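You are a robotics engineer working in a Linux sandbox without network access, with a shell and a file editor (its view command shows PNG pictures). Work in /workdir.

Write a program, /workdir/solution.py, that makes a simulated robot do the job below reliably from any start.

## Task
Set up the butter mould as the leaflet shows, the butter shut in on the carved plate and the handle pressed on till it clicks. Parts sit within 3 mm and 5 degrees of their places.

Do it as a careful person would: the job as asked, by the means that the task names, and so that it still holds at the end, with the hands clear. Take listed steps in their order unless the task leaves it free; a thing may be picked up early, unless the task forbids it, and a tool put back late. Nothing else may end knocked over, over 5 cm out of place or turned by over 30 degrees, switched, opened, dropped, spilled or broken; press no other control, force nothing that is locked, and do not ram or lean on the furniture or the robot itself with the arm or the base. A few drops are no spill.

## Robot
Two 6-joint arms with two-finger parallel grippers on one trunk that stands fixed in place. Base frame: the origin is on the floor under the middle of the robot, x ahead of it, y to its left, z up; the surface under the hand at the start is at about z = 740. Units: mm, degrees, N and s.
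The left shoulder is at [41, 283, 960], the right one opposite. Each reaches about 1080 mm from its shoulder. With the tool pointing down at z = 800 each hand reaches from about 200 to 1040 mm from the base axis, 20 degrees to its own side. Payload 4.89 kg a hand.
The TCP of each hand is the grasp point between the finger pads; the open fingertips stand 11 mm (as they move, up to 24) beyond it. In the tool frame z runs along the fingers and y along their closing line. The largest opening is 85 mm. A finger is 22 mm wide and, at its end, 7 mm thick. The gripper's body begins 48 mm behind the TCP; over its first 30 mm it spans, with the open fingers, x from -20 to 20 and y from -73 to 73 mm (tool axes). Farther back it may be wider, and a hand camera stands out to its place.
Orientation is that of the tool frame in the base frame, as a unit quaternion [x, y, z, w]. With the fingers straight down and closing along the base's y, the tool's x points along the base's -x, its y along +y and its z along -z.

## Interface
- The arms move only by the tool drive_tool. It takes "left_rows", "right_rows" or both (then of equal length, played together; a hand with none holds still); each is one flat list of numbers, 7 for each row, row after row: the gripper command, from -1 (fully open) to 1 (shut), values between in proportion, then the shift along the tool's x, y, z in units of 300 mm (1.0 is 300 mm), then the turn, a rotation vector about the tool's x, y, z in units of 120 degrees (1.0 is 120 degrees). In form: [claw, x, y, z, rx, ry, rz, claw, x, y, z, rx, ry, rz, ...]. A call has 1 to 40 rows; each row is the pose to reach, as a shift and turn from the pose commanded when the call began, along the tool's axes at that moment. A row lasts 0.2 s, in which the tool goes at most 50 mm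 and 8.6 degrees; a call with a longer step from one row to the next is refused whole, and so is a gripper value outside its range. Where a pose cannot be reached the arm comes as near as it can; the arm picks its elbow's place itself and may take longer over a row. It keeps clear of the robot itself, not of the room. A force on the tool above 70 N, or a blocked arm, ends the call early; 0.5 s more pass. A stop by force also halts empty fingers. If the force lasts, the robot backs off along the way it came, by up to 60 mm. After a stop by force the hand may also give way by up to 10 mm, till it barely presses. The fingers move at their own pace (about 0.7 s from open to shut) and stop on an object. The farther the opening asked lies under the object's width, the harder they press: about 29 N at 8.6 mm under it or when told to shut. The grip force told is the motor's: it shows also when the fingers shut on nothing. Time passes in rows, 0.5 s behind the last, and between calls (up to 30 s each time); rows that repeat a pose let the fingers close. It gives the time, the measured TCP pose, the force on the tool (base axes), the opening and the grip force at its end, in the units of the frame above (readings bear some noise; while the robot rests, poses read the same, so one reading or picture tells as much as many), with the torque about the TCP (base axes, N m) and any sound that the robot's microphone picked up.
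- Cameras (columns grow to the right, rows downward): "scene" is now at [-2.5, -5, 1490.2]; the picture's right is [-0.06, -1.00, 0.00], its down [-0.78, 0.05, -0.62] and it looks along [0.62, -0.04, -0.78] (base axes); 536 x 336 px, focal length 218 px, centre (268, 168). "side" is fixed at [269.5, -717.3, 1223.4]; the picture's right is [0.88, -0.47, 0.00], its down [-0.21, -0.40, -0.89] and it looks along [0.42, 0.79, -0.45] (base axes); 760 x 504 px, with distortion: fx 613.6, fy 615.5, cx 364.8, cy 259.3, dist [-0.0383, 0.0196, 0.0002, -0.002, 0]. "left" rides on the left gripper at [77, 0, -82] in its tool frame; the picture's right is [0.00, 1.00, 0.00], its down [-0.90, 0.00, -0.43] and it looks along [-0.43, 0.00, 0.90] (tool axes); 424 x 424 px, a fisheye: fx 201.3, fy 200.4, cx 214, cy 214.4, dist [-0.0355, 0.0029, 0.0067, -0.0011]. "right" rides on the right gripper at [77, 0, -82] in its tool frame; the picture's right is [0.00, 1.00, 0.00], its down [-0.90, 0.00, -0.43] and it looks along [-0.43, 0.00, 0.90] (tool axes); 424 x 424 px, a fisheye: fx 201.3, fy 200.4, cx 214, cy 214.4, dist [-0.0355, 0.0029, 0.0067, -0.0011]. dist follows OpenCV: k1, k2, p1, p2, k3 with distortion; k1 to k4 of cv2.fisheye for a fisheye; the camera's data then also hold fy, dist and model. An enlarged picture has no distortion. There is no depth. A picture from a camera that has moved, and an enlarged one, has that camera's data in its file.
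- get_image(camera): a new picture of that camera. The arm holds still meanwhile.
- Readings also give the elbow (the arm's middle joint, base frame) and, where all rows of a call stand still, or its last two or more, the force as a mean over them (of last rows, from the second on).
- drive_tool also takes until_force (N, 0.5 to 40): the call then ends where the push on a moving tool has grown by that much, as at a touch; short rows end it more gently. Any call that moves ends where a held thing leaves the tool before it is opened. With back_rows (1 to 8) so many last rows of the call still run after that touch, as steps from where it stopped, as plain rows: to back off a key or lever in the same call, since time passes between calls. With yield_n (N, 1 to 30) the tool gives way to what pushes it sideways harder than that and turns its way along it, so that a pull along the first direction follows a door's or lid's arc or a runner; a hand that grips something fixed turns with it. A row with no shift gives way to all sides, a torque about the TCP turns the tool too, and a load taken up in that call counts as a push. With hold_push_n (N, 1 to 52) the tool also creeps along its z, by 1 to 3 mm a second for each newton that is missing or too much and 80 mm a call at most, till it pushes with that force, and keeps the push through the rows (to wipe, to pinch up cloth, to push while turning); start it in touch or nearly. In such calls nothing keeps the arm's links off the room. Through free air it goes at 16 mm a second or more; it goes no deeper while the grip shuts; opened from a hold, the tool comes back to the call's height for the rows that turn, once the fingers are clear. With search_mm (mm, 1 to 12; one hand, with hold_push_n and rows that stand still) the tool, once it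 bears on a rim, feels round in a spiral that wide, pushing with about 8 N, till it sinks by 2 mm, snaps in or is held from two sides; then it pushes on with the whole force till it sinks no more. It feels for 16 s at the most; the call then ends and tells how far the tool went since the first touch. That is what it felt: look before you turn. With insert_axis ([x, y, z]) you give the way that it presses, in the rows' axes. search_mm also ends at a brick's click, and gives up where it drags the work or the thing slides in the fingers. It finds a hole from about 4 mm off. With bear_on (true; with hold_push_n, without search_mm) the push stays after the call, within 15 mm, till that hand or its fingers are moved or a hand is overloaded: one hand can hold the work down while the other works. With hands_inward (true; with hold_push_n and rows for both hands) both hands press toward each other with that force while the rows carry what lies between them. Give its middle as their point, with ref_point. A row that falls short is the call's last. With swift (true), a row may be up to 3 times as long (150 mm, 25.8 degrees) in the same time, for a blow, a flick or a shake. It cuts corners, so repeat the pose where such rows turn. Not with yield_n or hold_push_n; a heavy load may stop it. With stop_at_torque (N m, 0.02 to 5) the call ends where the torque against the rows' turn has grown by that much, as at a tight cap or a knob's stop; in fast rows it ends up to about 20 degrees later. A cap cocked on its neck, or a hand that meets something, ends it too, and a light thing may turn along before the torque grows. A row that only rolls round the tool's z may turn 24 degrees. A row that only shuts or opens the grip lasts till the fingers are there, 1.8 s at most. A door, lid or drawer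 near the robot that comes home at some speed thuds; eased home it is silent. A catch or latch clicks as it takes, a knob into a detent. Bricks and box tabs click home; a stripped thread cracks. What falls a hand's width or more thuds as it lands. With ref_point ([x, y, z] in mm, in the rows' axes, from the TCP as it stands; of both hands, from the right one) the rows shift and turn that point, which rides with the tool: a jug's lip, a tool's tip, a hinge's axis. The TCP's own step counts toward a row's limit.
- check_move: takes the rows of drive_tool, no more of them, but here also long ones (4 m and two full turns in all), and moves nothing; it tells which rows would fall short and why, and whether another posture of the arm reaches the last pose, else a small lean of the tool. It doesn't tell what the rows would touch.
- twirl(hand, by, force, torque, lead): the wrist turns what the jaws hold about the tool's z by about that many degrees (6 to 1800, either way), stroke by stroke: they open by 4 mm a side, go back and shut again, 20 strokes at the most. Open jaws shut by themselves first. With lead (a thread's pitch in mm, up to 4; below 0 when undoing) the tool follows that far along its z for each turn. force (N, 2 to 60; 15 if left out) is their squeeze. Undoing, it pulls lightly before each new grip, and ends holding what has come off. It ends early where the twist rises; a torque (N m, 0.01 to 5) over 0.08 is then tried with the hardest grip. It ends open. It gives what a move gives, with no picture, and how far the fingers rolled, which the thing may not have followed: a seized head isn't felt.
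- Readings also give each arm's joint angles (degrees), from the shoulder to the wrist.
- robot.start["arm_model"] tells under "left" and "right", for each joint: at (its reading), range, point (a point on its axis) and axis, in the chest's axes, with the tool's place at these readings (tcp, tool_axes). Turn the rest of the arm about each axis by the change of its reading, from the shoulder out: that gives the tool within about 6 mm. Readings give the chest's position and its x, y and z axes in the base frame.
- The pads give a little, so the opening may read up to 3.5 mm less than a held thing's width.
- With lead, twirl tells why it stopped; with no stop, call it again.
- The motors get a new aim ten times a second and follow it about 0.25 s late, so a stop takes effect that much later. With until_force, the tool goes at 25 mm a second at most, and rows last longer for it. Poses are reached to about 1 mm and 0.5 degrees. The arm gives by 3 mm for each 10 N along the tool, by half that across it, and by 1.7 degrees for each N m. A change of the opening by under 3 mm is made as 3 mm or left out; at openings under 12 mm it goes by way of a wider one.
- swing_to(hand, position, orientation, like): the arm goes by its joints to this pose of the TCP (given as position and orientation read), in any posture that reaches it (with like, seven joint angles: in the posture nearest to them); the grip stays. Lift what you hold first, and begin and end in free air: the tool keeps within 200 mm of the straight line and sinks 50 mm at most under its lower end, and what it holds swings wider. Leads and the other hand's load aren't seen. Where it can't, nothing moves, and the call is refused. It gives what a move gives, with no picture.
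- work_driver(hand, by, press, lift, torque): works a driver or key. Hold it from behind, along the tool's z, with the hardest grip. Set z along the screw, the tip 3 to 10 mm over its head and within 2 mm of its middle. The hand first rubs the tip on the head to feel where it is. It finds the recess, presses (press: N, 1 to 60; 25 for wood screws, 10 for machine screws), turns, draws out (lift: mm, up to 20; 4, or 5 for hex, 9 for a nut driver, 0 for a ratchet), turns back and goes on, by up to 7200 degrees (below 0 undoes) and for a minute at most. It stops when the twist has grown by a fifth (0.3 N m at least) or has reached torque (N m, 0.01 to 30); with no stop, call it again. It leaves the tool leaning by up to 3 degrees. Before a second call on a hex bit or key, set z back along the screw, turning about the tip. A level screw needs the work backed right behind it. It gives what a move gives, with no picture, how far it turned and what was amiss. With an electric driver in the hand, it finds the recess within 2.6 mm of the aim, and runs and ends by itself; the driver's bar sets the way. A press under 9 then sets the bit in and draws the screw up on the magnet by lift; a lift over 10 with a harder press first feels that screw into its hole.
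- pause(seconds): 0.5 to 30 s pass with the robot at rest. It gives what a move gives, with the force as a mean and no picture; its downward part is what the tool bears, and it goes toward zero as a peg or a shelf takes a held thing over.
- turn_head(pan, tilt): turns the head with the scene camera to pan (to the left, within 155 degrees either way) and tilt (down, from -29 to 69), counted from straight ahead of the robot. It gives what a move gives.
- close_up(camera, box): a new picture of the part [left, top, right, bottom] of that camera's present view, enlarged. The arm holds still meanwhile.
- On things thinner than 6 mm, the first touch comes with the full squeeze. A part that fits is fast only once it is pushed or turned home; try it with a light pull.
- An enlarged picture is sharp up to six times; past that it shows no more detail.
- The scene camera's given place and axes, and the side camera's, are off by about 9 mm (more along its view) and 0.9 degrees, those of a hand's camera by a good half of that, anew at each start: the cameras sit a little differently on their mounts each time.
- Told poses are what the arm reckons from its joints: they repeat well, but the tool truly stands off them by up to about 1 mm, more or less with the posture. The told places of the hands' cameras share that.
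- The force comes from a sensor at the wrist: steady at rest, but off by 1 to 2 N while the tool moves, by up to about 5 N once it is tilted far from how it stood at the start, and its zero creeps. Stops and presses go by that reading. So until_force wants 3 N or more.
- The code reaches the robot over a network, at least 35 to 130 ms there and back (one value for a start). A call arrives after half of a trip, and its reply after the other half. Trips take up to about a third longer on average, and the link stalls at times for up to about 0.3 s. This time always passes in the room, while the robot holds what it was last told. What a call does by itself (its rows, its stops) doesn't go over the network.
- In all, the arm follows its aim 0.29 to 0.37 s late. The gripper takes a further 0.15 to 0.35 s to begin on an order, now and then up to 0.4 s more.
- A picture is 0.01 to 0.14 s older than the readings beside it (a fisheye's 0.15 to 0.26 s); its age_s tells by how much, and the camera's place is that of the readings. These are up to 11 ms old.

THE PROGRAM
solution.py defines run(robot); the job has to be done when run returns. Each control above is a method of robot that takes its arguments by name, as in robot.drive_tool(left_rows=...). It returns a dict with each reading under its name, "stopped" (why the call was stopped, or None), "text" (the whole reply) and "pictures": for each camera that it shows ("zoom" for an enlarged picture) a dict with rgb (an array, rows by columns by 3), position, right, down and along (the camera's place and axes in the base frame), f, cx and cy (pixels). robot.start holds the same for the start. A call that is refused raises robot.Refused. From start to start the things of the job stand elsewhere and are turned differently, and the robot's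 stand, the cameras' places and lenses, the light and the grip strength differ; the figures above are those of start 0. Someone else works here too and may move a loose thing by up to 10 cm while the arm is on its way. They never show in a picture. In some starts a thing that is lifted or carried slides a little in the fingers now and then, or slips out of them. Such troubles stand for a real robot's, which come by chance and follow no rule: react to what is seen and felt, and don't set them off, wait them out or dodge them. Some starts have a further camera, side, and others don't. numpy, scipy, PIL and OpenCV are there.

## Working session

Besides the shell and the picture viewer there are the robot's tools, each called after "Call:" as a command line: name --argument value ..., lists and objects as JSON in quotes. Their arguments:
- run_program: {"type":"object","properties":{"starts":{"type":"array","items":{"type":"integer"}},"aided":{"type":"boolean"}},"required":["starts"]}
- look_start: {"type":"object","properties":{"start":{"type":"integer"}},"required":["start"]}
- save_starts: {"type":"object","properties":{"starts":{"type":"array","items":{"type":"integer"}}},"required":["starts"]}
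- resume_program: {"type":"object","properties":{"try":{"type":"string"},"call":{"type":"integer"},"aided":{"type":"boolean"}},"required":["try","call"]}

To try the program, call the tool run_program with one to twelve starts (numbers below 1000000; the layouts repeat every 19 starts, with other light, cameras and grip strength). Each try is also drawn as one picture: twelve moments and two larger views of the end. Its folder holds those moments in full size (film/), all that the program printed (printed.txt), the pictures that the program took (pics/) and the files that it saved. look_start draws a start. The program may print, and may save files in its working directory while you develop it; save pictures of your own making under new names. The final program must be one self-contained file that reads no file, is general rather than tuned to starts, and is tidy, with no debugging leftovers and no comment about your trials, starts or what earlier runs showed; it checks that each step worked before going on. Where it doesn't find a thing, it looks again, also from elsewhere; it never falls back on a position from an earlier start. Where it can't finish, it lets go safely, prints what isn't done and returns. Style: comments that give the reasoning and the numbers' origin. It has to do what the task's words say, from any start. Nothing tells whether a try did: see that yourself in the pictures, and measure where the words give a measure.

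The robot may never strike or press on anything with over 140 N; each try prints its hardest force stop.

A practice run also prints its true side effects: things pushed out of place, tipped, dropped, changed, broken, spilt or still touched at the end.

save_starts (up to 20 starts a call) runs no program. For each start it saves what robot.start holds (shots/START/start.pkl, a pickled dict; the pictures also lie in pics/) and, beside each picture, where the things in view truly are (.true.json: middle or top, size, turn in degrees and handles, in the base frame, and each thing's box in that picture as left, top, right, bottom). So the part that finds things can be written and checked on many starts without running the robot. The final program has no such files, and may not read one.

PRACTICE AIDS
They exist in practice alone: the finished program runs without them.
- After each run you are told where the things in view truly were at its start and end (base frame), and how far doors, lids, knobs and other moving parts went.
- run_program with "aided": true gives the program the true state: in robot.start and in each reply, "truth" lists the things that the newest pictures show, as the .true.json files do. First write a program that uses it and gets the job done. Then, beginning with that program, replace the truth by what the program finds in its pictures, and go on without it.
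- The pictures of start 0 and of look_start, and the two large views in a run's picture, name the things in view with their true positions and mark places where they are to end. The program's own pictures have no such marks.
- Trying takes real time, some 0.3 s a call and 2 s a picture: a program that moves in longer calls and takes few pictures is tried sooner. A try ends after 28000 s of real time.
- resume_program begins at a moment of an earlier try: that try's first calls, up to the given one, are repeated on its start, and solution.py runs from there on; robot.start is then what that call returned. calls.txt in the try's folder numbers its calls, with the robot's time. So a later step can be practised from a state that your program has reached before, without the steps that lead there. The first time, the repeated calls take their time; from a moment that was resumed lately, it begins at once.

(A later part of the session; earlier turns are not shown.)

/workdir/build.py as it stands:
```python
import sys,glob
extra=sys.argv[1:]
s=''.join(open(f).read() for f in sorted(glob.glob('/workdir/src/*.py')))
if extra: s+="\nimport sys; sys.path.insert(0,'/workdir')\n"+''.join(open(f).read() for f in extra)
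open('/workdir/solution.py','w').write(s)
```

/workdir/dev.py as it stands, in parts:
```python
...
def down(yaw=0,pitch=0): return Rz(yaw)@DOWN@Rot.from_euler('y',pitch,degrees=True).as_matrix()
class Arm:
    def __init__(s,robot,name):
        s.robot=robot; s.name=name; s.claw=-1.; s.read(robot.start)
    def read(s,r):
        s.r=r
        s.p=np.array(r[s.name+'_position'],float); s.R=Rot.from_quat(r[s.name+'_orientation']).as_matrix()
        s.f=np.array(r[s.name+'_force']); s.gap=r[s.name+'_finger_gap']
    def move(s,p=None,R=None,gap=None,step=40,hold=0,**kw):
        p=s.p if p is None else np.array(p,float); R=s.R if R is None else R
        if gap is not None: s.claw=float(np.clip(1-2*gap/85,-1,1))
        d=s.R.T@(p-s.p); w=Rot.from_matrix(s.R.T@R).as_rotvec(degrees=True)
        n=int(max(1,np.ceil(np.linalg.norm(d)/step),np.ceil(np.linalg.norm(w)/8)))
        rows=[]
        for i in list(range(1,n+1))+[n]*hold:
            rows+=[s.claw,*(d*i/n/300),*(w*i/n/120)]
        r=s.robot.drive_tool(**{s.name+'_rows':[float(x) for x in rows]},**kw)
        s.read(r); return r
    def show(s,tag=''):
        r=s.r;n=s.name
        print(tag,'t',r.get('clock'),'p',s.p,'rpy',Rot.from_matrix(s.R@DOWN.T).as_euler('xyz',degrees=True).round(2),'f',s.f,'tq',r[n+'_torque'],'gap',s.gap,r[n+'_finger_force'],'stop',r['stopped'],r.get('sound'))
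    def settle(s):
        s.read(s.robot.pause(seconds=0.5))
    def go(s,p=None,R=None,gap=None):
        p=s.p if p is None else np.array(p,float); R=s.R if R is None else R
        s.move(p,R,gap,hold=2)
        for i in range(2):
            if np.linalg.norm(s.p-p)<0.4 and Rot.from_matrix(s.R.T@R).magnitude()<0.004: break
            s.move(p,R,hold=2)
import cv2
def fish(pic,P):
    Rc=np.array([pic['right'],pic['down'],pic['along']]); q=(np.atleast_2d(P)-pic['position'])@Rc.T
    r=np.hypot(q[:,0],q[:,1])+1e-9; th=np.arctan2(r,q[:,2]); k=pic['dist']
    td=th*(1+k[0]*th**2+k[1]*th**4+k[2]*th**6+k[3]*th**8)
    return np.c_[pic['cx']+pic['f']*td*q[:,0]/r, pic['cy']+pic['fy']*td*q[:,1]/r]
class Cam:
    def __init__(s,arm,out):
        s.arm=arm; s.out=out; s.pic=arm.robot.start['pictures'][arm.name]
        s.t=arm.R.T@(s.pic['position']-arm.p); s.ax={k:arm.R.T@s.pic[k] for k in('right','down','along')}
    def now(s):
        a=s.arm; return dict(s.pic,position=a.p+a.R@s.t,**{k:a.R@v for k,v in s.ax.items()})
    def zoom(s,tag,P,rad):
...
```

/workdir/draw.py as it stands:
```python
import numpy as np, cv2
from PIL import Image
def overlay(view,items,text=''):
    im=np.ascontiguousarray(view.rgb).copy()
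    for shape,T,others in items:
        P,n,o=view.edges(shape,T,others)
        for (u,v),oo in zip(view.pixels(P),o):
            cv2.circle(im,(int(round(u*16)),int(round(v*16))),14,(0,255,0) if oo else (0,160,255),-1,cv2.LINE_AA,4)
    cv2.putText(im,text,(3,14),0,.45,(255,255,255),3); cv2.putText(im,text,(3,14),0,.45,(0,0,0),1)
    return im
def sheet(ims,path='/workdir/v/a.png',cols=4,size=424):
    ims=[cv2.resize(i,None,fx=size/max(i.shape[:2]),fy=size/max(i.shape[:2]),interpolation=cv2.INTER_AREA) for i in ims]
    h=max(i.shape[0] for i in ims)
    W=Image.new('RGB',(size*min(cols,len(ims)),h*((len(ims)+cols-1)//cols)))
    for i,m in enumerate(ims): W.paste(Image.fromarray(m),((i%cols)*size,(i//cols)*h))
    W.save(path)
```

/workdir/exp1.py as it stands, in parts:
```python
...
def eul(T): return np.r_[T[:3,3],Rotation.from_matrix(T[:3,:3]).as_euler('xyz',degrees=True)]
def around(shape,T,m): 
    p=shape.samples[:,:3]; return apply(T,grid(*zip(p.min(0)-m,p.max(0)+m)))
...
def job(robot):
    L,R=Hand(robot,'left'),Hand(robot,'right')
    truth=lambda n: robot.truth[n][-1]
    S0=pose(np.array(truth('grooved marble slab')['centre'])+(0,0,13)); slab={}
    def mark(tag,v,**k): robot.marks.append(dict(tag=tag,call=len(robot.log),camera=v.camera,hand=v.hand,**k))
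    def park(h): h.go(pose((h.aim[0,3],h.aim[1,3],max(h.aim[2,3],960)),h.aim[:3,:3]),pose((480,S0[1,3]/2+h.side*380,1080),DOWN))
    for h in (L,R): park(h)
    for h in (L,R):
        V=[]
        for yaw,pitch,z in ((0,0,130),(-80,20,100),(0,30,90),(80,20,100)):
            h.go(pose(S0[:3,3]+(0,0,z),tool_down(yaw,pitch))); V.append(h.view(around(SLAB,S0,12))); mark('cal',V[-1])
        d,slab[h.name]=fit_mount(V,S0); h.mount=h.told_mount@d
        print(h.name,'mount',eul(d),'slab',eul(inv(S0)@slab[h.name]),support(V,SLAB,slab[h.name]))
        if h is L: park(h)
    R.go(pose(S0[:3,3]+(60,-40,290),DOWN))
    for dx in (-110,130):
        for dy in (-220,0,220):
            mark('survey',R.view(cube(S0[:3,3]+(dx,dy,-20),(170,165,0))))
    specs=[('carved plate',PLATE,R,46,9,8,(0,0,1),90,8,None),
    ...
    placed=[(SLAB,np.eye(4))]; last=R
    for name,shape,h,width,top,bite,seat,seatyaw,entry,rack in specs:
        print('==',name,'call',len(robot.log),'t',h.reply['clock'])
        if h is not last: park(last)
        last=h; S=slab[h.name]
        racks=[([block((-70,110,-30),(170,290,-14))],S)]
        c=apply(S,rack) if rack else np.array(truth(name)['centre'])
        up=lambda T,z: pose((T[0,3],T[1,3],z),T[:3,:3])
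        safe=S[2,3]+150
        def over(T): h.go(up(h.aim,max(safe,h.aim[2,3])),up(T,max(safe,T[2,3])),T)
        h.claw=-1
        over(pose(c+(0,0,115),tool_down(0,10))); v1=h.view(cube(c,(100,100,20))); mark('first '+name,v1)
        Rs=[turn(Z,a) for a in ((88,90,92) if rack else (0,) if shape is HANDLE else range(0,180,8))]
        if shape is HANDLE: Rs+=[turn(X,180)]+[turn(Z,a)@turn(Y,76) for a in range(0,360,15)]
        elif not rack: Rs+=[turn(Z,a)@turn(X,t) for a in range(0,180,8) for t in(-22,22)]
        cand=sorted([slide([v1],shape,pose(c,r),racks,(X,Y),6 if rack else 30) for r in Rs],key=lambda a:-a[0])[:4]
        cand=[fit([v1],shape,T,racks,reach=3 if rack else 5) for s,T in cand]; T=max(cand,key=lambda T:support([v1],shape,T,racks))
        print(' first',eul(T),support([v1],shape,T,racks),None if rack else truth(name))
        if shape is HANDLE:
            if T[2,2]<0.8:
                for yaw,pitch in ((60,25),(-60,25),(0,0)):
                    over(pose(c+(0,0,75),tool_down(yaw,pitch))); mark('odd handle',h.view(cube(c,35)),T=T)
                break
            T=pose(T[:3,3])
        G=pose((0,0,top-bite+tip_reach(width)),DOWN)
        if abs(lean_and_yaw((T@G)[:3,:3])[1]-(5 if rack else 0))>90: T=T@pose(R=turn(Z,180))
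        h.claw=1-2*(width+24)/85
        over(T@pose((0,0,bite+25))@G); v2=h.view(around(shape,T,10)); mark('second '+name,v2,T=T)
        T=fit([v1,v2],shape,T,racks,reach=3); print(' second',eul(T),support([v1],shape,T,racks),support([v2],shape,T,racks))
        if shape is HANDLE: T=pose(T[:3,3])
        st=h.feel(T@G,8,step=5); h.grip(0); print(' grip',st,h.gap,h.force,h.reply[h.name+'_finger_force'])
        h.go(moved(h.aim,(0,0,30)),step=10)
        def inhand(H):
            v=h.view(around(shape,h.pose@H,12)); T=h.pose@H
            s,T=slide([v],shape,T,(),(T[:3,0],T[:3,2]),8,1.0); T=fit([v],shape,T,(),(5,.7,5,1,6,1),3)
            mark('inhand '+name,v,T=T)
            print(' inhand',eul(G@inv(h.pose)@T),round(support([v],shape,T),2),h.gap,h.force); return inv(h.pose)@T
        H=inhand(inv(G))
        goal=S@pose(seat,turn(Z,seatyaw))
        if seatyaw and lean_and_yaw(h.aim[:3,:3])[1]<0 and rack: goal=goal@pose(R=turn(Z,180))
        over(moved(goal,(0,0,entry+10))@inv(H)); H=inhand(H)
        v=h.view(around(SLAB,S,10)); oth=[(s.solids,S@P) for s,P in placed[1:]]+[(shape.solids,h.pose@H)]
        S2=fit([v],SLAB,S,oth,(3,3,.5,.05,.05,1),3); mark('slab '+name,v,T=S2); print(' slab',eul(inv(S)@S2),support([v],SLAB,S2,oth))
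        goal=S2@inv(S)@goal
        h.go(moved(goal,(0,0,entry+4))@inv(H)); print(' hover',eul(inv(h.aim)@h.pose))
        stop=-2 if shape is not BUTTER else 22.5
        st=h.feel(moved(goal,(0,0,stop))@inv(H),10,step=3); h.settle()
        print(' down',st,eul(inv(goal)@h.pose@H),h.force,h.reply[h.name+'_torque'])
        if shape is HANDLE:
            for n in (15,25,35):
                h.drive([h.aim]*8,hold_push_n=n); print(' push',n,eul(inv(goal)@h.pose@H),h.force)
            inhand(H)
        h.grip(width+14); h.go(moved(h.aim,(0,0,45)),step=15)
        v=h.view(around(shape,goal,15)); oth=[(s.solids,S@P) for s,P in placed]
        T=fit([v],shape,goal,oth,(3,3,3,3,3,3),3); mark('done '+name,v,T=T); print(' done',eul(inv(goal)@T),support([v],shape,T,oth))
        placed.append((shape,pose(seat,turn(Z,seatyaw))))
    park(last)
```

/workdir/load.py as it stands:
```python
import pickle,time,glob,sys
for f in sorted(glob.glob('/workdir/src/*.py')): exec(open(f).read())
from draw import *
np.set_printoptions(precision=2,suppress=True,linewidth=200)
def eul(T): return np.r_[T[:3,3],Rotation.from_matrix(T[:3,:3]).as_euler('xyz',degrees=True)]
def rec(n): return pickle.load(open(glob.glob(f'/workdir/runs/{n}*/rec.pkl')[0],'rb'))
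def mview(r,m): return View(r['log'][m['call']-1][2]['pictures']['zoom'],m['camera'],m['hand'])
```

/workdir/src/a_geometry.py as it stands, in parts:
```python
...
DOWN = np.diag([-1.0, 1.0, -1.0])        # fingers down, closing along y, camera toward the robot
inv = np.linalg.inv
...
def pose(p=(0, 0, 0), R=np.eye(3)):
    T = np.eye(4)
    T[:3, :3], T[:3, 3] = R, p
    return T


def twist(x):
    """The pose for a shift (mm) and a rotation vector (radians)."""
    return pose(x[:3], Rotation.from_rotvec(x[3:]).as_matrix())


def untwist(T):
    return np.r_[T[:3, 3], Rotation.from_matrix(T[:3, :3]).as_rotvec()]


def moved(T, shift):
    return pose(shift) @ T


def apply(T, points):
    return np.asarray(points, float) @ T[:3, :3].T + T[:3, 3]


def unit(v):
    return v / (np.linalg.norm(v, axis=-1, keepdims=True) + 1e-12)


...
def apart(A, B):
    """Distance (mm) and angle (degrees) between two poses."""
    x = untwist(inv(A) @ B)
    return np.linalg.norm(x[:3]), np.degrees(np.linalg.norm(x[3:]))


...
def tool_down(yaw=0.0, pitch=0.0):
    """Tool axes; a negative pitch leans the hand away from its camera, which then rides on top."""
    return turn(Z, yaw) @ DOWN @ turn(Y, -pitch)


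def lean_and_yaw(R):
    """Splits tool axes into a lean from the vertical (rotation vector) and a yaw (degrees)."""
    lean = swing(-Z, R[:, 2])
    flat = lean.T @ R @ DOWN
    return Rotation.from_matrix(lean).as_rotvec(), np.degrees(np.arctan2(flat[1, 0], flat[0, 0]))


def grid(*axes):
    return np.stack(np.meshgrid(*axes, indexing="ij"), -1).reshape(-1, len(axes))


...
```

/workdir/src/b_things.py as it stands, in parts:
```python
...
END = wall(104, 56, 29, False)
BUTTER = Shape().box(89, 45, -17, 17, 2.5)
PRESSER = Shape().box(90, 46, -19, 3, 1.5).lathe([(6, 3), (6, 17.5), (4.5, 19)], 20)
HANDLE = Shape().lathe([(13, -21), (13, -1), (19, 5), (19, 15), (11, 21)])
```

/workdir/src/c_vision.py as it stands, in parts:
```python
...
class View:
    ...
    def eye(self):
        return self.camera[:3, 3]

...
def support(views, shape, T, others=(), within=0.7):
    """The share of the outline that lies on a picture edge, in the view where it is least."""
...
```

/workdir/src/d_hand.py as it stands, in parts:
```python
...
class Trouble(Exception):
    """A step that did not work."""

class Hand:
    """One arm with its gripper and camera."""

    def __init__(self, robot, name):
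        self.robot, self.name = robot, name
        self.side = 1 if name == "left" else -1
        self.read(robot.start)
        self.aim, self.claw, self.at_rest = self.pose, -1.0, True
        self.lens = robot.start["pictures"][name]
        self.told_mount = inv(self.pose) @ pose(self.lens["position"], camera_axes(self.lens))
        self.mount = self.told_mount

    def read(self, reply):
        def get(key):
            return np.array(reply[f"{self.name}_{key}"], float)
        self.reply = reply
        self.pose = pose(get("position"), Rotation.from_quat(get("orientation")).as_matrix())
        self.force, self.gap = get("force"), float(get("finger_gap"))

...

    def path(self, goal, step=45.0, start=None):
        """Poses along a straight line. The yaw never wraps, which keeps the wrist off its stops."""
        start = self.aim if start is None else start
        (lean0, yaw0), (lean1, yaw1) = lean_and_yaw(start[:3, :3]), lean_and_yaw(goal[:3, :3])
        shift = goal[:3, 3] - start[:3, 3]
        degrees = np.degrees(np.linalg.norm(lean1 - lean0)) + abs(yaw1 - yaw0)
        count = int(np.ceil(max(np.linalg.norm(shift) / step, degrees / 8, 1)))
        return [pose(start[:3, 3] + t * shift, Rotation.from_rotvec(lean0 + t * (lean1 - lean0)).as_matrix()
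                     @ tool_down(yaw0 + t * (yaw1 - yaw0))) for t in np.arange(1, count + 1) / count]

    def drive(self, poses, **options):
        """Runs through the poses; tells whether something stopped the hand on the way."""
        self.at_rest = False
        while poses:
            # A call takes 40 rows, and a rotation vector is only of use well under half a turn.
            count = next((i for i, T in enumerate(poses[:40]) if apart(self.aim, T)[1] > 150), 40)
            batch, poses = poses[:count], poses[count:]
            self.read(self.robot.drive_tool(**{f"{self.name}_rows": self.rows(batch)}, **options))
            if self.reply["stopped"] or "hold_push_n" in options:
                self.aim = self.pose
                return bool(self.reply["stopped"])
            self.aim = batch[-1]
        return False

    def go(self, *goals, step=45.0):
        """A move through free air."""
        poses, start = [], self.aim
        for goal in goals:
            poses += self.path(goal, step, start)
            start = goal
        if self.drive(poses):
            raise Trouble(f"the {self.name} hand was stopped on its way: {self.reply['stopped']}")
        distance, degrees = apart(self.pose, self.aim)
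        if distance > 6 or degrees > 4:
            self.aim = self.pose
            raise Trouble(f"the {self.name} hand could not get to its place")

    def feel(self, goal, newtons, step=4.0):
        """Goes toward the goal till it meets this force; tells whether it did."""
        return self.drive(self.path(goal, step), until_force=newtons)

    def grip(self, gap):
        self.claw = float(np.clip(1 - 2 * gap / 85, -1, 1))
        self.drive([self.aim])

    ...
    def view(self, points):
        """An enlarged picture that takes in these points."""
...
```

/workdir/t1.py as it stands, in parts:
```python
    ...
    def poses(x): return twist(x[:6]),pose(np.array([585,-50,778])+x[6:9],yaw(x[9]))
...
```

View /workdir/v/a.png

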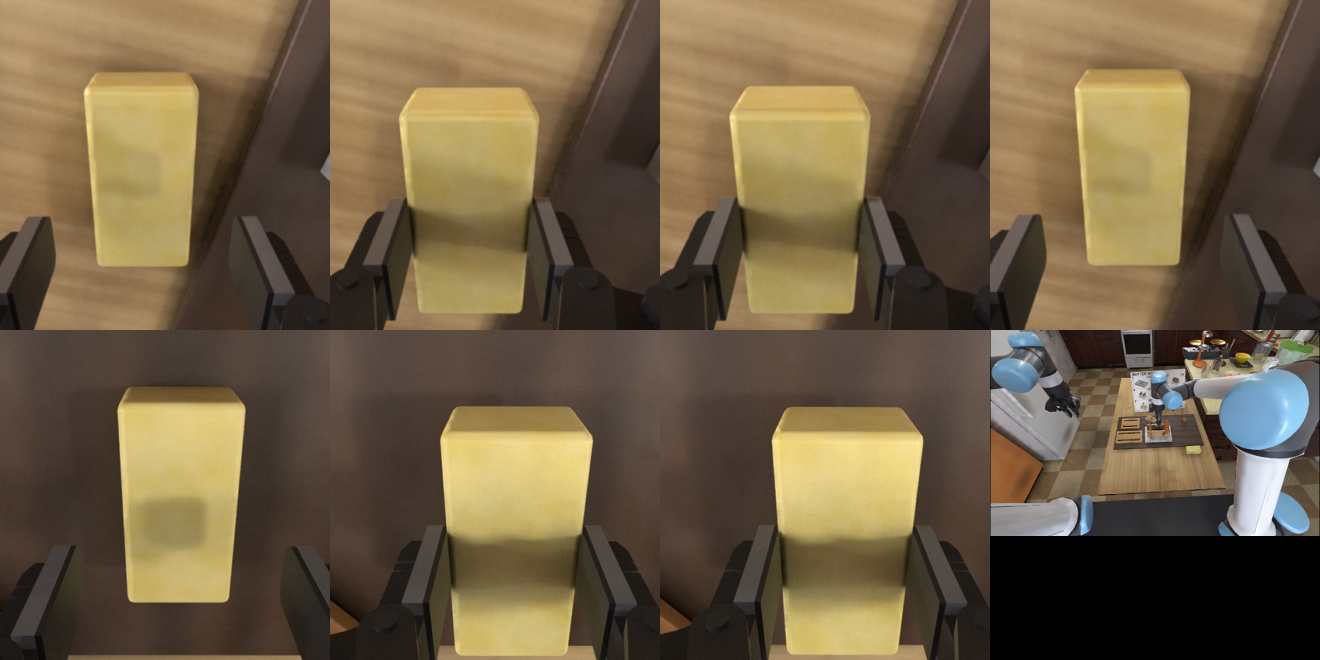

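```bash
cd /workdir
python3 - <<'EOF'
s=open('src/d_hand.py').read()
s=s.replace('''    def go(self, *goals, step=45.0):
        """A move through free air."""''','''    def go(self, *goals, step=45.0, rest=False):
        """A move through free air; with rest, the arm stands still enough for a picture at its end."""''')
s=s.replace('''        if self.drive(poses):
            raise Trouble(f"the {self.name} hand was stopped on its way: {self.reply['stopped']}")
        distance, degrees = apart(self.pose, self.aim)
        if distance > 6 or degrees > 4:
            self.aim = self.pose
            raise Trouble(f"the {self.name} hand could not get to its place")
''','''        if self.drive(poses + poses[-1:] * (3 if rest else 0)):
            raise Trouble(f"the {self.name} hand was stopped on its way: {self.reply['stopped']}")
        distance, degrees = apart(self.pose, self.aim)
        if distance > 12 or degrees > 5:
            self.aim = self.pose
            raise Trouble(f"the {self.name} hand could not get to its place")
        if rest:
            # The arm ignores up to 1 mm of its aim; more than that is an error left by a stop.
            self.aim = self.aim @ twist(untwist(inv(self.aim) @ self.pose) * (1 if distance > 1 else 0.5))
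            self.at_rest = True
''')
open('src/d_hand.py','w').write(s)
s=open('exp1.py').read()
s=s.replace("""((0,0,130),(-80,20,100),(0,30,90),(80,20,100)):
            h.go(pose(S0[:3,3]+(0,0,z),tool_down(yaw,pitch)));""","""((-75,-25,190),(0,10,140),(0,-5,210),(75,-25,190)):
            Rt=tool_down(yaw,pitch); h.go(pose(S0[:3,3]+(-15,0,z)-Rt@h.mount[:3,3],Rt),rest=True);""")
s=s.replace("up(T,max(safe,T[2,3])),T)","up(T,max(safe,T[2,3])),T,rest=True)")
s=s.replace("h.grip(0); print","[h.grip(g) for g in ((47,42.7,42.7) if shape is BUTTER else (0,))]; print")
s=s.replace("h.go(moved(h.aim,(0,0,30)),step=10)","h.go(moved(h.aim,(0,0,30)),step=10,rest=True)")
s=s.replace("h.go(moved(goal,(0,0,entry+4))@inv(H));","h.go(moved(goal,(0,0,entry+4))@inv(H),rest=True);")
s=s.replace("""            for n in (15,25,35):
                h.drive([h.aim]*8,hold_push_n=n); print(' push',n,eul(inv(goal)@h.pose@H),h.force)
            inhand(H)
""","""            print('call',len(robot.log))
            for n in (8,10,12,14,16,18,20,22):
                h.drive([h.aim]*6,hold_push_n=n); print(' push',n,eul(inv(goal)@h.pose@H),h.force)
                v=h.view(around(PRESSER,S@placed[-1][1],15)); mark('press',v)
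                if 'snap' in h.reply['text']: break
""")
s=s.replace("h.feel(moved(goal,(0,0,stop))@inv(H),10,step=3)","h.feel(moved(goal,(0,0,stop))@inv(H),10 if entry in(8,12,56) and shape is not PRESSER else 4,step=3)")
s=s.replace("stop=-2 if shape is not BUTTER else 22.5","stop={BUTTER:22.5,PRESSER:0.5}.get(shape,-2)")
s=s.replace("h.go(moved(h.aim,(0,0,45)),step=15)","h.go(moved(h.aim,(0,0,45)),step=15,rest=True)")
s=s.replace("print(' first',eul(T),support([v1],shape,T,racks),None if rack else truth(name))","print(' first',eul(T),round(support([v1],shape,T,racks),2))")
open('exp1.py','w').write(s)
EOF
python3 build.py exp1.py
```

```text
(no output)
```

Call:
run_program --starts '[3]' --aided true

```text
start 3: the program ran to its end; ended at 8 s after 3 calls; force stops 0; side effects: none; picture: runs/009_start3/film.png
truly, at the start (base frame, mm): carved plate middle [761.0, -299.0, 761.0], turned -34.0 degrees; long mould side middle [745.0, 150.0, 786.0], turned -90.0 degrees; short mould end middle [870.0, 150.0, 780.0], turned -90.0 degrees; long mould side middle [805.0, 150.0, 786.0], turned -90.0 degrees; short mould end middle [930.0, 150.0, 780.0], turned -90.0 degrees; cold butter pat middle [638.0, -160.0, 757.0], turned 104.0 degrees; mould presser middle [947.0, -268.0, 771.0], turned 120.0 degrees; presser handle middle [963.0, -173.0, 773.0], turned 47.0 degrees; grooved marble slab middle [785.0, -50.0, 765.0], turned -90.0 degrees; butter board middle [835.0, -50.0, 752.0], turned -90.0 degrees
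truly, at the end (base frame, mm): carved plate middle [761.0, -299.0, 761.0], turned -34.0 degrees; long mould side middle [745.0, 150.0, 786.0], turned -90.0 degrees; short mould end middle [870.0, 150.0, 780.0], turned -90.0 degrees; long mould side middle [805.0, 150.0, 786.0], turned -90.0 degrees; short mould end middle [930.0, 150.0, 780.0], turned -90.0 degrees; cold butter pat middle [638.0, -160.0, 757.0], turned 104.0 degrees; mould presser middle [947.0, -268.0, 771.0], turned 120.0 degrees; presser handle middle [963.0, -173.0, 773.0], turned 47.0 degrees; grooved marble slab middle [785.0, -50.0, 765.0], turned -90.0 degrees; butter board middle [835.0, -50.0, 752.0], turned -90.0 degrees; pastry board middle [830.0, -50.0, 534.0], turned -90.0 degrees; gingerbread figure middle [720.0, 153.0, 567.0], turned -90.0 degrees; butter mould leaflet middle [1129.0, -59.0, 873.0], turned -96.0 degrees; gingerbread wall middle [780.0, 195.0, 564.0], turned -90.0 degrees; gingerbread wall middle [835.0, 195.0, 564.0], turned -90.0 degrees; gingerbread gable middle [890.0, 195.0, 587.0], turned -90.0 degrees
Traceback (most recent call last):
  File "solution.py", line 519, in run
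    try: job(robot)
         ~~~^^^^^^^
  File "solution.py", line 533, in job
    Rt=tool_down(yaw,pitch); h.go(pose(S0[:3,3]+(-15,0,z)-Rt@h.mount[:3,3],Rt),rest=True); V.append(h.view(around(SLAB,S0,12))); mark('cal',V[-1])
                             ~~~~^^^^^^^^^^^^^^^^^^^^^^^^^^^^^^^^^^^^^^^^^^^^^^^^^^^^^^^^
  File "solution.py", line 476, in go
    raise Trouble(f"the {self.name} hand could not get to its place")
<run_path>.Trouble: the left hand could not get to its place
```

```bash
cd /workdir; cut -c1-130 runs/009_start3/printed.txt | grep -v 'first\|second\| slab \[' | head -50
```

```text
Traceback (most recent call last):
  File "solution.py", line 519, in run
    try: job(robot)
         ~~~^^^^^^^
  File "solution.py", line 533, in job
    Rt=tool_down(yaw,pitch); h.go(pose(S0[:3,3]+(-15,0,z)-Rt@h.mount[:3,3],Rt),rest=True); V.append(h.view(around(SLAB,S0,12))); m
                             ~~~~^^^^^^^^^^^^^^^^^^^^^^^^^^^^^^^^^^^^^^^^^^^^^^^^^^^^^^^^
  File "solution.py", line 476, in go
    raise Trouble(f"the {self.name} hand could not get to its place")
<run_path>.Trouble: the left hand could not get to its place
```

```bash
cd /workdir; python3 - <<'EOF'
s=open('src/d_hand.py').read()
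s=s.replace('''class Hand:
''','''class Arm:
    """The arm's kinematics, to tell beforehand whether a pose can be held with room to spare."""

    def __init__(self, start, name):
        model = start["arm_model"][name]
        chest = pose(start["chest position"], np.array(start["chest axes"]).T)
        used = np.linalg.norm(model["axis"], axis=1) > 0.5
        self.axes = unit(np.array(model["axis"])[used] @ chest[:3, :3].T)
        self.points = apply(chest, model["point"])[used]
        self.tool = chest @ pose(model["tcp"], Rotation.from_matrix(np.array(model["tool_axes"]).T).as_matrix())
        self.at, self.limits = np.array(model["at"])[used], np.array(model["range"])[used]

    def forward(self, angles):
        """The tool's pose, and each joint's point and axis."""
        T, points, axes = np.eye(4), [], []
        turns = Rotation.from_rotvec(self.axes * np.radians(angles - self.at)[:, None]).as_matrix()
        for point, axis, R in zip(self.points, self.axes, turns):
            points.append(apply(T, point))
            axes.append(T[:3, :3] @ axis)
            T = T @ pose(point - R @ point, R)
        return T @ self.tool, np.array(points), np.array(axes)

    def solve(self, goal):
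        """Joint angles for the goal in the posture of the start, or None."""
        angles = self.at
        for target in line(self.tool, goal, 150, 30) + [goal] * 6:
            T, points, axes = self.forward(angles)
            error = np.r_[(target - T)[:3, 3] / 300, untwist(target @ inv(T))[3:]]
            J = np.c_[np.cross(axes, T[:3, 3] - points) / 300, axes].T
            angles = angles + np.degrees(np.linalg.solve(J.T @ J + 1e-3 * np.eye(6), J.T @ error))
        return angles if np.linalg.norm(error) < 0.005 else None

    def ease(self, goal):
        """Degrees left to the nearest joint stop, a straight elbow or a straight wrist; 0 if out of reach."""
        angles = self.solve(goal)
        if angles is None:
            return 0.0
        return min(*(angles - self.limits[:, 0]), *(self.limits[:, 1] - angles),
                   angles[2] - 15, angles[4] - 15, 165 - angles[4])


class Hand:
''')
a=s.index('    def path(self'); b=s.index('    def drive(self')
s=s[:a]+s[b:]
s=s.replace("self.path(goal, step, start)","line(start, goal, step)").replace("self.path(goal, step)","line(self.aim, goal, step)")
s=s.replace("""        self.read(robot.start)
""","""        self.arm = Arm(robot.start, name)
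        self.read(robot.start)
""")
open('src/d_hand.py','w').write(s)
s=open('src/a_geometry.py').read()
s=s.replace('''def grid(*axes):''','''def line(start, goal, step=45.0, degrees=8.0):
    """Tool poses along a straight line. The yaw never wraps, which keeps the wrist off its stops."""
    (lean0, yaw0), (lean1, yaw1) = lean_and_yaw(start[:3, :3]), lean_and_yaw(goal[:3, :3])
    shift = goal[:3, 3] - start[:3, 3]
    turning = np.degrees(np.linalg.norm(lean1 - lean0)) + abs(yaw1 - yaw0)
    count = int(np.ceil(max(np.linalg.norm(shift) / step, turning / degrees, 1)))
    return [pose(start[:3, 3] + t * shift, Rotation.from_rotvec(lean0 + t * (lean1 - lean0)).as_matrix()
                 @ tool_down(yaw0 + t * (yaw1 - yaw0))) for t in np.arange(1, count + 1) / count]


def grid(*axes):''')
open('src/a_geometry.py','w').write(s)
EOF
cat > t7.py <<'EOF'
exec(open('load.py').read())
r=rec('009'); print(r['log'][-1][2]['text'])
for n in ('left','right'):
  A=Arm(r['start'],n)
  for S0 in ((785,-50,778),(785,100,778),(585,-50,778),(585,50,778)):
    out=[]
    for yaw,pitch,z in ((-75,-25,190),(0,10,140),(0,-5,210),(75,-25,190),(0,-25,190),(90,0,150),(-90,0,150)):
        Rt=tool_down(yaw,pitch); T=pose(np.array(S0)+(-15,0,z)-Rt@[77,0,-82],Rt); t=time.time(); out.append(round(A.ease(T)))
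        if n=='left' and S0==(785,-50,778) and yaw==-75: print(A.solve(T),time.time()-t)
    print(n,S0,out)
for n in ('left','right'):
  A=Arm(r['start'],n); print(n,'rows x=500..1000, cols y=-350..350')
  for x in range(500,1001,100): print(x,[round(A.ease(pose((x,y,800),DOWN))) for y in range(-350,351,100)])
EOF
python3 t7.py
```

```text
clock: 7.8
left_position: [751.9, -43.6, 880.1]
left_orientation: [0.552, 0.81, 0.128, -0.148]
left_force: [-1.5, 0.4, 0.8]
left_torque: [-0.07, -0.18, -0.05]
left_finger_gap: 85.2
left_finger_force: 0.0
left_joint angles: [29.2, 76.7, 0.0, 2.5, 63.1, 106.0, -37.1]
left_elbow: [417.8, 212.0, 1058.0]
left hand out of reach, approached as far as the arm can: row 12 (row 12: joint 3 at its end (1 is at the shoulder); short by 8.0 mm and 1.0 degrees)
right_position: [480.1, -404.8, 1080.0]
right_orientation: [0.0, 1.0, 0.0, 0.0]
right_force: [0.4, 0.0, -0.1]
right_torque: [0.0, 0.05, 0.02]
right_finger_gap: 85.2
right_finger_force: 0.0
right_joint angles: [-16.5, -12.2, 0.0, 110.1, 97.8, 90.0, -16.5]
right_elbow: [-23.8, -388.0, 1374.9]
left joints allow a turn about the tool's z of: [130.0, -210.0]
chest position: [-0.3, 0.1, 960.1]
chest axes: [[1.0, -0.0001, 0.0001], [0.0001, 1.0, -0.0001], [-0.0001, 0.0001, 1.0]]
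head pan, tilt: [-6.7, 43.1]
None 0.024436473846435547
left (785, -50, 778) [0, 14, 0, 42, 0, 44, 11]
left (785, 100, 778) [20, 41, 22, 50, 0, 59, 43]
left (585, -50, 778) [40, 64, 53, 50, 43, 59, 60]
left (585, 50, 778) [58, 71, 66, 50, 57, 58, 74]
right (785, -50, 778) [50, 34, 12, 2, 0, 35, 55]
right (785, 100, 778) [35, -15, 0, 0, 0, 0, 36]
right (585, -50, 778) [50, 71, 66, 58, 57, 74, 58]
right (585, 50, 778) [50, 64, 53, 40, 43, 60, 59]
left rows x=500..1000, cols y=-350..350
500 [19, 48, 68, 66, 54, 44, 36, 32]
600 [0, 30, 53, 69, 68, 59, 52, 48]
700 [0, 0, 31, 50, 64, 72, 69, 66]
800 [0, 0, 0, 24, 41, 52, 59, 63]
900 [0, 0, 0, 0, -3, 21, 31, 36]
1000 [0, 0, 0, 0, 0, 0, 0, 0]
right rows x=500..1000, cols y=-350..350
500 [32, 36, 44, 54, 66, 68, 48, 19]
600 [48, 52, 59, 68, 69, 53, 30, 0]
700 [66, 69, 72, 64, 50, 31, 0, 0]
800 [63, 59, 52, 41, 24, 0, 0, 0]
900 [36, 31, 21, -3, 0, 0, 0, 0]
1000 [0, 0, 0, 0, 0, 0, 0, 0]
```

```bash
cd /workdir
python3 - <<'EOF'
s=open('src/d_hand.py').read()
s=s.replace("""*(self.limits[:, 1] - angles),
                   angles[2] - 15, angles[4] - 15, 165 - angles[4])""","""*(self.limits[:, 1] - angles), angles[4] - 15, 165 - angles[4])""")
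s=s.replace("Degrees left to the nearest joint stop, a straight elbow or a straight wrist; 0 if out of reach.","Degrees left to the nearest joint stop or to a straight wrist; 0 if out of reach.")
open('src/d_hand.py','w').write(s)
s=open('exp1.py').read()
s=s.replace("((-75,-25,190),(0,10,140),(0,-5,210),(75,-25,190))","((75*h.side,-25,190),(0,12,150),(-75*h.side,12,170))")
s=s.replace("S0[:3,3]+(-15,0,z)","S0[:3,3]+(-30,-40*np.sin(np.radians(yaw)),z)")
s=s.replace("safe=S[2,3]+150","safe=S[2,3]+(135 if shape in (BUTTER,END,HANDLE) else 120)")
s=s.replace("over(pose(c+(0,0,115),tool_down(0,10)))","over(pose(c+(-30,0,115),tool_down(0,15)))")
s=s.replace("def over(T): h.go(up(h.aim,max(safe,h.aim[2,3])),up(T,max(safe,T[2,3])),T,rest=True)","""def high(T):
            U=up(T,max(safe,T[2,3]))
            while h.arm.ease(U)<8: U=moved(U,(-10,0,0))
            return U
        def over(T): h.go(high(h.aim),high(T),T,rest=True)""")
open('exp1.py','w').write(s)
EOF
cat > t7.py <<'EOF'
exec(open('load.py').read())
r=rec('009')
for n,ps in (('right',((977,-222),(963,-173),(951,-215),(957,-132),(921,22),(895,13),(735,100),(785,50))),('left',((949,205),(930,150),(930,250),(921,22),(895,13),(785,-101),(957,-132)))):
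  A=Arm(r['start'],n)
  for p in ps: print(n,p,[round(A.ease(pose((*p,z),DOWN))) for z in (775,800,830,860,900,930)])
EOF
python3 t7.py; python3 build.py exp1.py
```

```text
right (977, -222) [0, 0, 0, 0, 0, 0]
right (963, -173) [0, 0, 0, 0, 0, 0]
right (951, -215) [16, 14, 10, 0, 0, 0]
right (957, -132) [0, 0, 0, 0, 0, 0]
right (921, 22) [0, 0, 0, 0, 0, 0]
right (895, 13) [0, 0, 0, 0, 0, 0]
right (735, 100) [47, 46, 45, 43, 40, 37]
right (785, 50) [43, 42, 40, 38, 35, 31]
left (949, 205) [16, 14, 10, -1, 0, 0]
left (930, 150) [19, 17, 14, 8, 0, 0]
left (930, 250) [33, 32, 30, 28, 23, 18]
left (921, 22) [0, 0, 0, 0, 0, 0]
left (895, 13) [0, 0, 0, 0, 0, 0]
left (785, -101) [30, 29, 27, 24, 19, 12]
left (957, -132) [0, 0, 0, 0, 0, 0]
```

Call:
run_program --starts '[6]' --aided true

```text
start 6: the program ran to its end; ended at 207 s after 121 calls; force stops 0; side effects: mould butter is still touched; picture: runs/010_start6/film.png
truly, at the start (base frame, mm): carved plate middle [607.0, -226.0, 761.0], turned -52.0 degrees; long mould side middle [645.0, 250.0, 786.0], turned -90.0 degrees; short mould end middle [770.0, 250.0, 780.0], turned -90.0 degrees; long mould side middle [705.0, 250.0, 786.0], turned -90.0 degrees; short mould end middle [830.0, 250.0, 780.0], turned -90.0 degrees; cold butter pat middle [715.0, -135.0, 769.0], turned -90.0 degrees; mould presser middle [833.0, -40.0, 771.0], turned -98.0 degrees; presser handle middle [829.0, 50.0, 773.0], turned 12.0 degrees; grooved marble slab middle [685.0, 50.0, 765.0], turned -90.0 degrees; butter board middle [735.0, 50.0, 752.0], turned -90.0 degrees
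truly, at the end (base frame, mm): carved plate middle [685.0, 50.0, 779.0], turned 90.0 degrees; long mould side middle [656.0, 50.0, 800.0], turned -90.0 degrees; short mould end middle [685.0, -1.0, 806.0], turned -180.0 degrees; long mould side middle [714.0, 50.0, 800.0], turned -90.0 degrees; short mould end middle [685.0, 101.0, 806.0], turned -180.0 degrees; cold butter pat middle [686.0, 48.0, 867.0], turned -90.0 degrees; mould presser middle [833.0, -40.0, 771.0], turned -98.0 degrees; presser handle middle [829.0, 50.0, 773.0], turned 12.0 degrees; grooved marble slab middle [685.0, 50.0, 765.0], turned -90.0 degrees; butter board middle [735.0, 50.0, 752.0], turned -90.0 degrees; butter mould leaflet middle [1053.0, 105.0, 873.0], turned -98.0 degrees; pastry board middle [730.0, 50.0, 534.0], turned -90.0 degrees; chocolate chimney middle [658.0, -158.0, 552.0], turned -90.0 degrees; pointed tree half middle [590.0, -218.0, 579.0], turned -90.0 degrees; peppermint stick middle [660.0, -235.0, 567.0], turned -90.0 degrees; gingerbread roof panel middle [747.0, -198.0, 544.0], turned 0.0 degrees
 -0.   -0.   -0.01] 1.0
 hover [-0.3   0.03  0.3   0.04 -0.07  0.03]
 down False [ 0.07  0.26 -0.1  -0.    0.27 -0.06] [-0.8  1.4  4.7] [-0.22, 0.05, 0.0]
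 done [ 0.35 -0.11 -0.08  0.05  0.23 -0.07] 0.8873239436619719
== short mould end call 75 t 123.1
 first [770.57 250.1  779.93  -0.27   0.35  89.62] 0.91
 second [770.16 249.97 780.35  -0.17   0.06  89.88] 0.9090909090909091 0.9047619047619048
 grip False 9.9 [0.1 0.2 0.3] 30.0
 inhand [ 0.97  0.16 -2.69  0.09  1.32 -0.02] 1.0 9.9 [ 0.4  0.  -0.7]
 inhand [ 0.42  0.17 -0.44  0.09  0.41 -0.12] 1.0 9.9 [-0.2 -0.1  0. ]
 slab [0.15 0.   0.13 0.   0.   0.02] 1.0
 hover [-0.17  0.04  0.11  0.13  0.03 -0.02]
 down False [ 0.31 -0.15 -0.43  0.32  0.06  0.04] [ 0.9 -0.2  3.5] [0.04, 0.19, 0.03]
 done [-0.    0.05 -0.46  0.07  0.12  0.07] 0.9882352941176471
== short mould end call 92 t 154.0
 first [829.99 249.89 780.48   2.87   0.14  89.9 ] 0.94
 second [829.91 249.89 781.67   0.46   0.03  90.01] 0.9027777777777778 0.9558823529411765
 grip False 9.9 [ 0.1 -0.2  0. ] 29.0
 inhand [ 0.4   0.01 -1.24 -0.53  0.61  0.04] 0.94 9.9 [ 0.3  0.3 -0.3]
 inhand [ 0.6   0.1  -2.03 -0.06  0.33 -0.18] 1.0 9.9 [ 0.3 -0.2 -0.1]
 slab [-0.02 -0.08 -0.01 -0.    0.   -0.02] 1.0
 hover [-0.18 -0.11 -0.21 -0.2  -0.12 -0.01]
 down False [ 0.28  0.31 -0.49  0.05  0.33  0.02] [-0.1  0.4  3. ] [-0.04, 0.14, 0.01]
 done [ 0.32  0.46 -0.06 -0.12  0.28  0.04] 1.0
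== cold butter pat call 109 t 68.9
 first [ 715.14 -135.58  767.95   -2.03    0.24   89.83] 1.0
 second [ 715.06 -135.5   768.27   -0.54   -0.19   89.95] 1.0 0.9634146341463414
 grip False 43.2 [ 0.  -1.  -0.3] 3.5
 inhand [ 1.15 -0.24 -2.06  0.07 -2.11 -0.78] 0.83 43.2 [ 0.1 -0.4 -2.3]
   [121] stopped in row 8 (right hand): the held thing left the tool; the commanded pose is now the measured one
Traceback (most recent call last):
  File "solution.py", line 560, in run
    try: job(robot)
         ~~~^^^^^^^
  File "solution.py", line 630, in job
    over(moved(goal,(0,0,entry+10))@inv(H)); H=inhand(H)
    ~~~~^^^^^^^^^^^^^^^^^^^^^^^^^^^^^^^^^^^
  File "solution.py", line 599, in over
    def over(T): h.go(high(h.aim),high(T),T,rest=True)
                 ~~~~^^^^^^^^^^^^^^^^^^^^^^^^^^^^^^^^^
  File "solution.py", line 513, in go
    raise Trouble(f"the {self.name} hand was stopped on its way: {self.reply['stopped']}")
<run_path>.Trouble: the right hand was stopped on its way: stopped in row 8 (right hand): the held thing left the tool; the commanded pose is now the measured one
```

```bash
cd /workdir; cut -c1-130 runs/010_start6/printed.txt | grep -v 'first\|second\|^ slab \[' | head -52
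```

```text
left mount [-1.62  2.15 -2.41 -0.43  0.1  -0.57] slab [ 0.17 -0.16  0.45  0.   -0.   -0.06] 1.0
right mount [-5.5   2.99  4.15  0.25  0.05 -0.21] slab [ 0.03 -0.34  0.1   0.   -0.   -0.14] 1.0
== carved plate call 23 t 35.4
 grip False 46.3 [ 0.2 -0.2  0.5] 29.6
 inhand [-0.43  0.05  0.06  0.07  0.28 -0.34] 1.0 46.3 [ 0.2 -0.1 -0.7]
 inhand [-0.64 -0.1   0.53  0.21  0.93 -0.2 ] 1.0 46.3 [ 0.3  0.  -0.3]
 hover [-0.06 -0.32 -0.04  0.06  0.22  0.11]
 down False [-0.38 -0.39  0.49 -0.11  0.28  0.35] [-1.6 -0.6  6.2] [-0.17, 0.04, -0.05]
 done [-0.7  -0.36  1.08  0.14  1.29  0.44] 1.0
== long mould side call 40 t 19.5
 grip False 9.9 [ 0.  -0.2  0.5] 29.8
 inhand [ 0.24  0.3  -1.06  0.21  0.1  -0.09] 0.98 9.9 [ 0.5  0.3 -0.9]
 inhand [ 0.14  0.46 -0.44  0.43  0.2  -0.09] 1.0 9.9 [ 0.2 -0.3 -0.1]
 hover [-0.12 -0.02  0.17  0.11 -0.06 -0.08]
 down False [ 0.18 -0.02 -0.24  0.02  0.11  0.07] [-1.2  0.4  3.1] [-0.04, 0.1, 0.0]
 done [ 0.35 -0.16 -0.29  0.15 -0.02  0.02] 0.9111132485525949
== long mould side call 58 t 95.5
 grip False 9.9 [ 0.4 -0.1  0.5] 29.8
 inhand [-0.04  0.2   0.08  0.13  0.48 -0.06] 0.97 9.9 [ 0.3 -0.2 -1.3]
 inhand [-0.39  0.43 -0.06  0.56  0.68 -0.13] 0.96 9.9 [ 0.   0.2 -0.3]
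 hover [-0.3   0.03  0.3   0.04 -0.07  0.03]
 down False [ 0.07  0.26 -0.1  -0.    0.27 -0.06] [-0.8  1.4  4.7] [-0.22, 0.05, 0.0]
 done [ 0.35 -0.11 -0.08  0.05  0.23 -0.07] 0.8873239436619719
== short mould end call 75 t 123.1
 grip False 9.9 [0.1 0.2 0.3] 30.0
 inhand [ 0.97  0.16 -2.69  0.09  1.32 -0.02] 1.0 9.9 [ 0.4  0.  -0.7]
 inhand [ 0.42  0.17 -0.44  0.09  0.41 -0.12] 1.0 9.9 [-0.2 -0.1  0. ]
 hover [-0.17  0.04  0.11  0.13  0.03 -0.02]
 down False [ 0.31 -0.15 -0.43  0.32  0.06  0.04] [ 0.9 -0.2  3.5] [0.04, 0.19, 0.03]
 done [-0.    0.05 -0.46  0.07  0.12  0.07] 0.9882352941176471
== short mould end call 92 t 154.0
 grip False 9.9 [ 0.1 -0.2  0. ] 29.0
 inhand [ 0.4   0.01 -1.24 -0.53  0.61  0.04] 0.94 9.9 [ 0.3  0.3 -0.3]
 inhand [ 0.6   0.1  -2.03 -0.06  0.33 -0.18] 1.0 9.9 [ 0.3 -0.2 -0.1]
 hover [-0.18 -0.11 -0.21 -0.2  -0.12 -0.01]
 down False [ 0.28  0.31 -0.49  0.05  0.33  0.02] [-0.1  0.4  3. ] [-0.04, 0.14, 0.01]
 done [ 0.32  0.46 -0.06 -0.12  0.28  0.04] 1.0
== cold butter pat call 109 t 68.9
 grip False 43.2 [ 0.  -1.  -0.3] 3.5
 inhand [ 1.15 -0.24 -2.06  0.07 -2.11 -0.78] 0.83 43.2 [ 0.1 -0.4 -2.3]
   [121] stopped in row 8 (right hand): the held thing left the tool; the commanded pose is now the measured one
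Traceback (most recent call last):
  File "solution.py", line 560, in run
    try: job(robot)
         ~~~^^^^^^^
  File "solution.py", line 630, in job
    over(moved(goal,(0,0,entry+10))@inv(H)); H=inhand(H)
    ~~~~^^^^^^^^^^^^^^^^^^^^^^^^^^^^^^^^^^^
  File "solution.py", line 599, in over
    def over(T): h.go(high(h.aim),high(T),T,rest=True)
                 ~~~~^^^^^^^^^^^^^^^^^^^^^^^^^^^^^^^^^
  File "solution.py", line 513, in go
```

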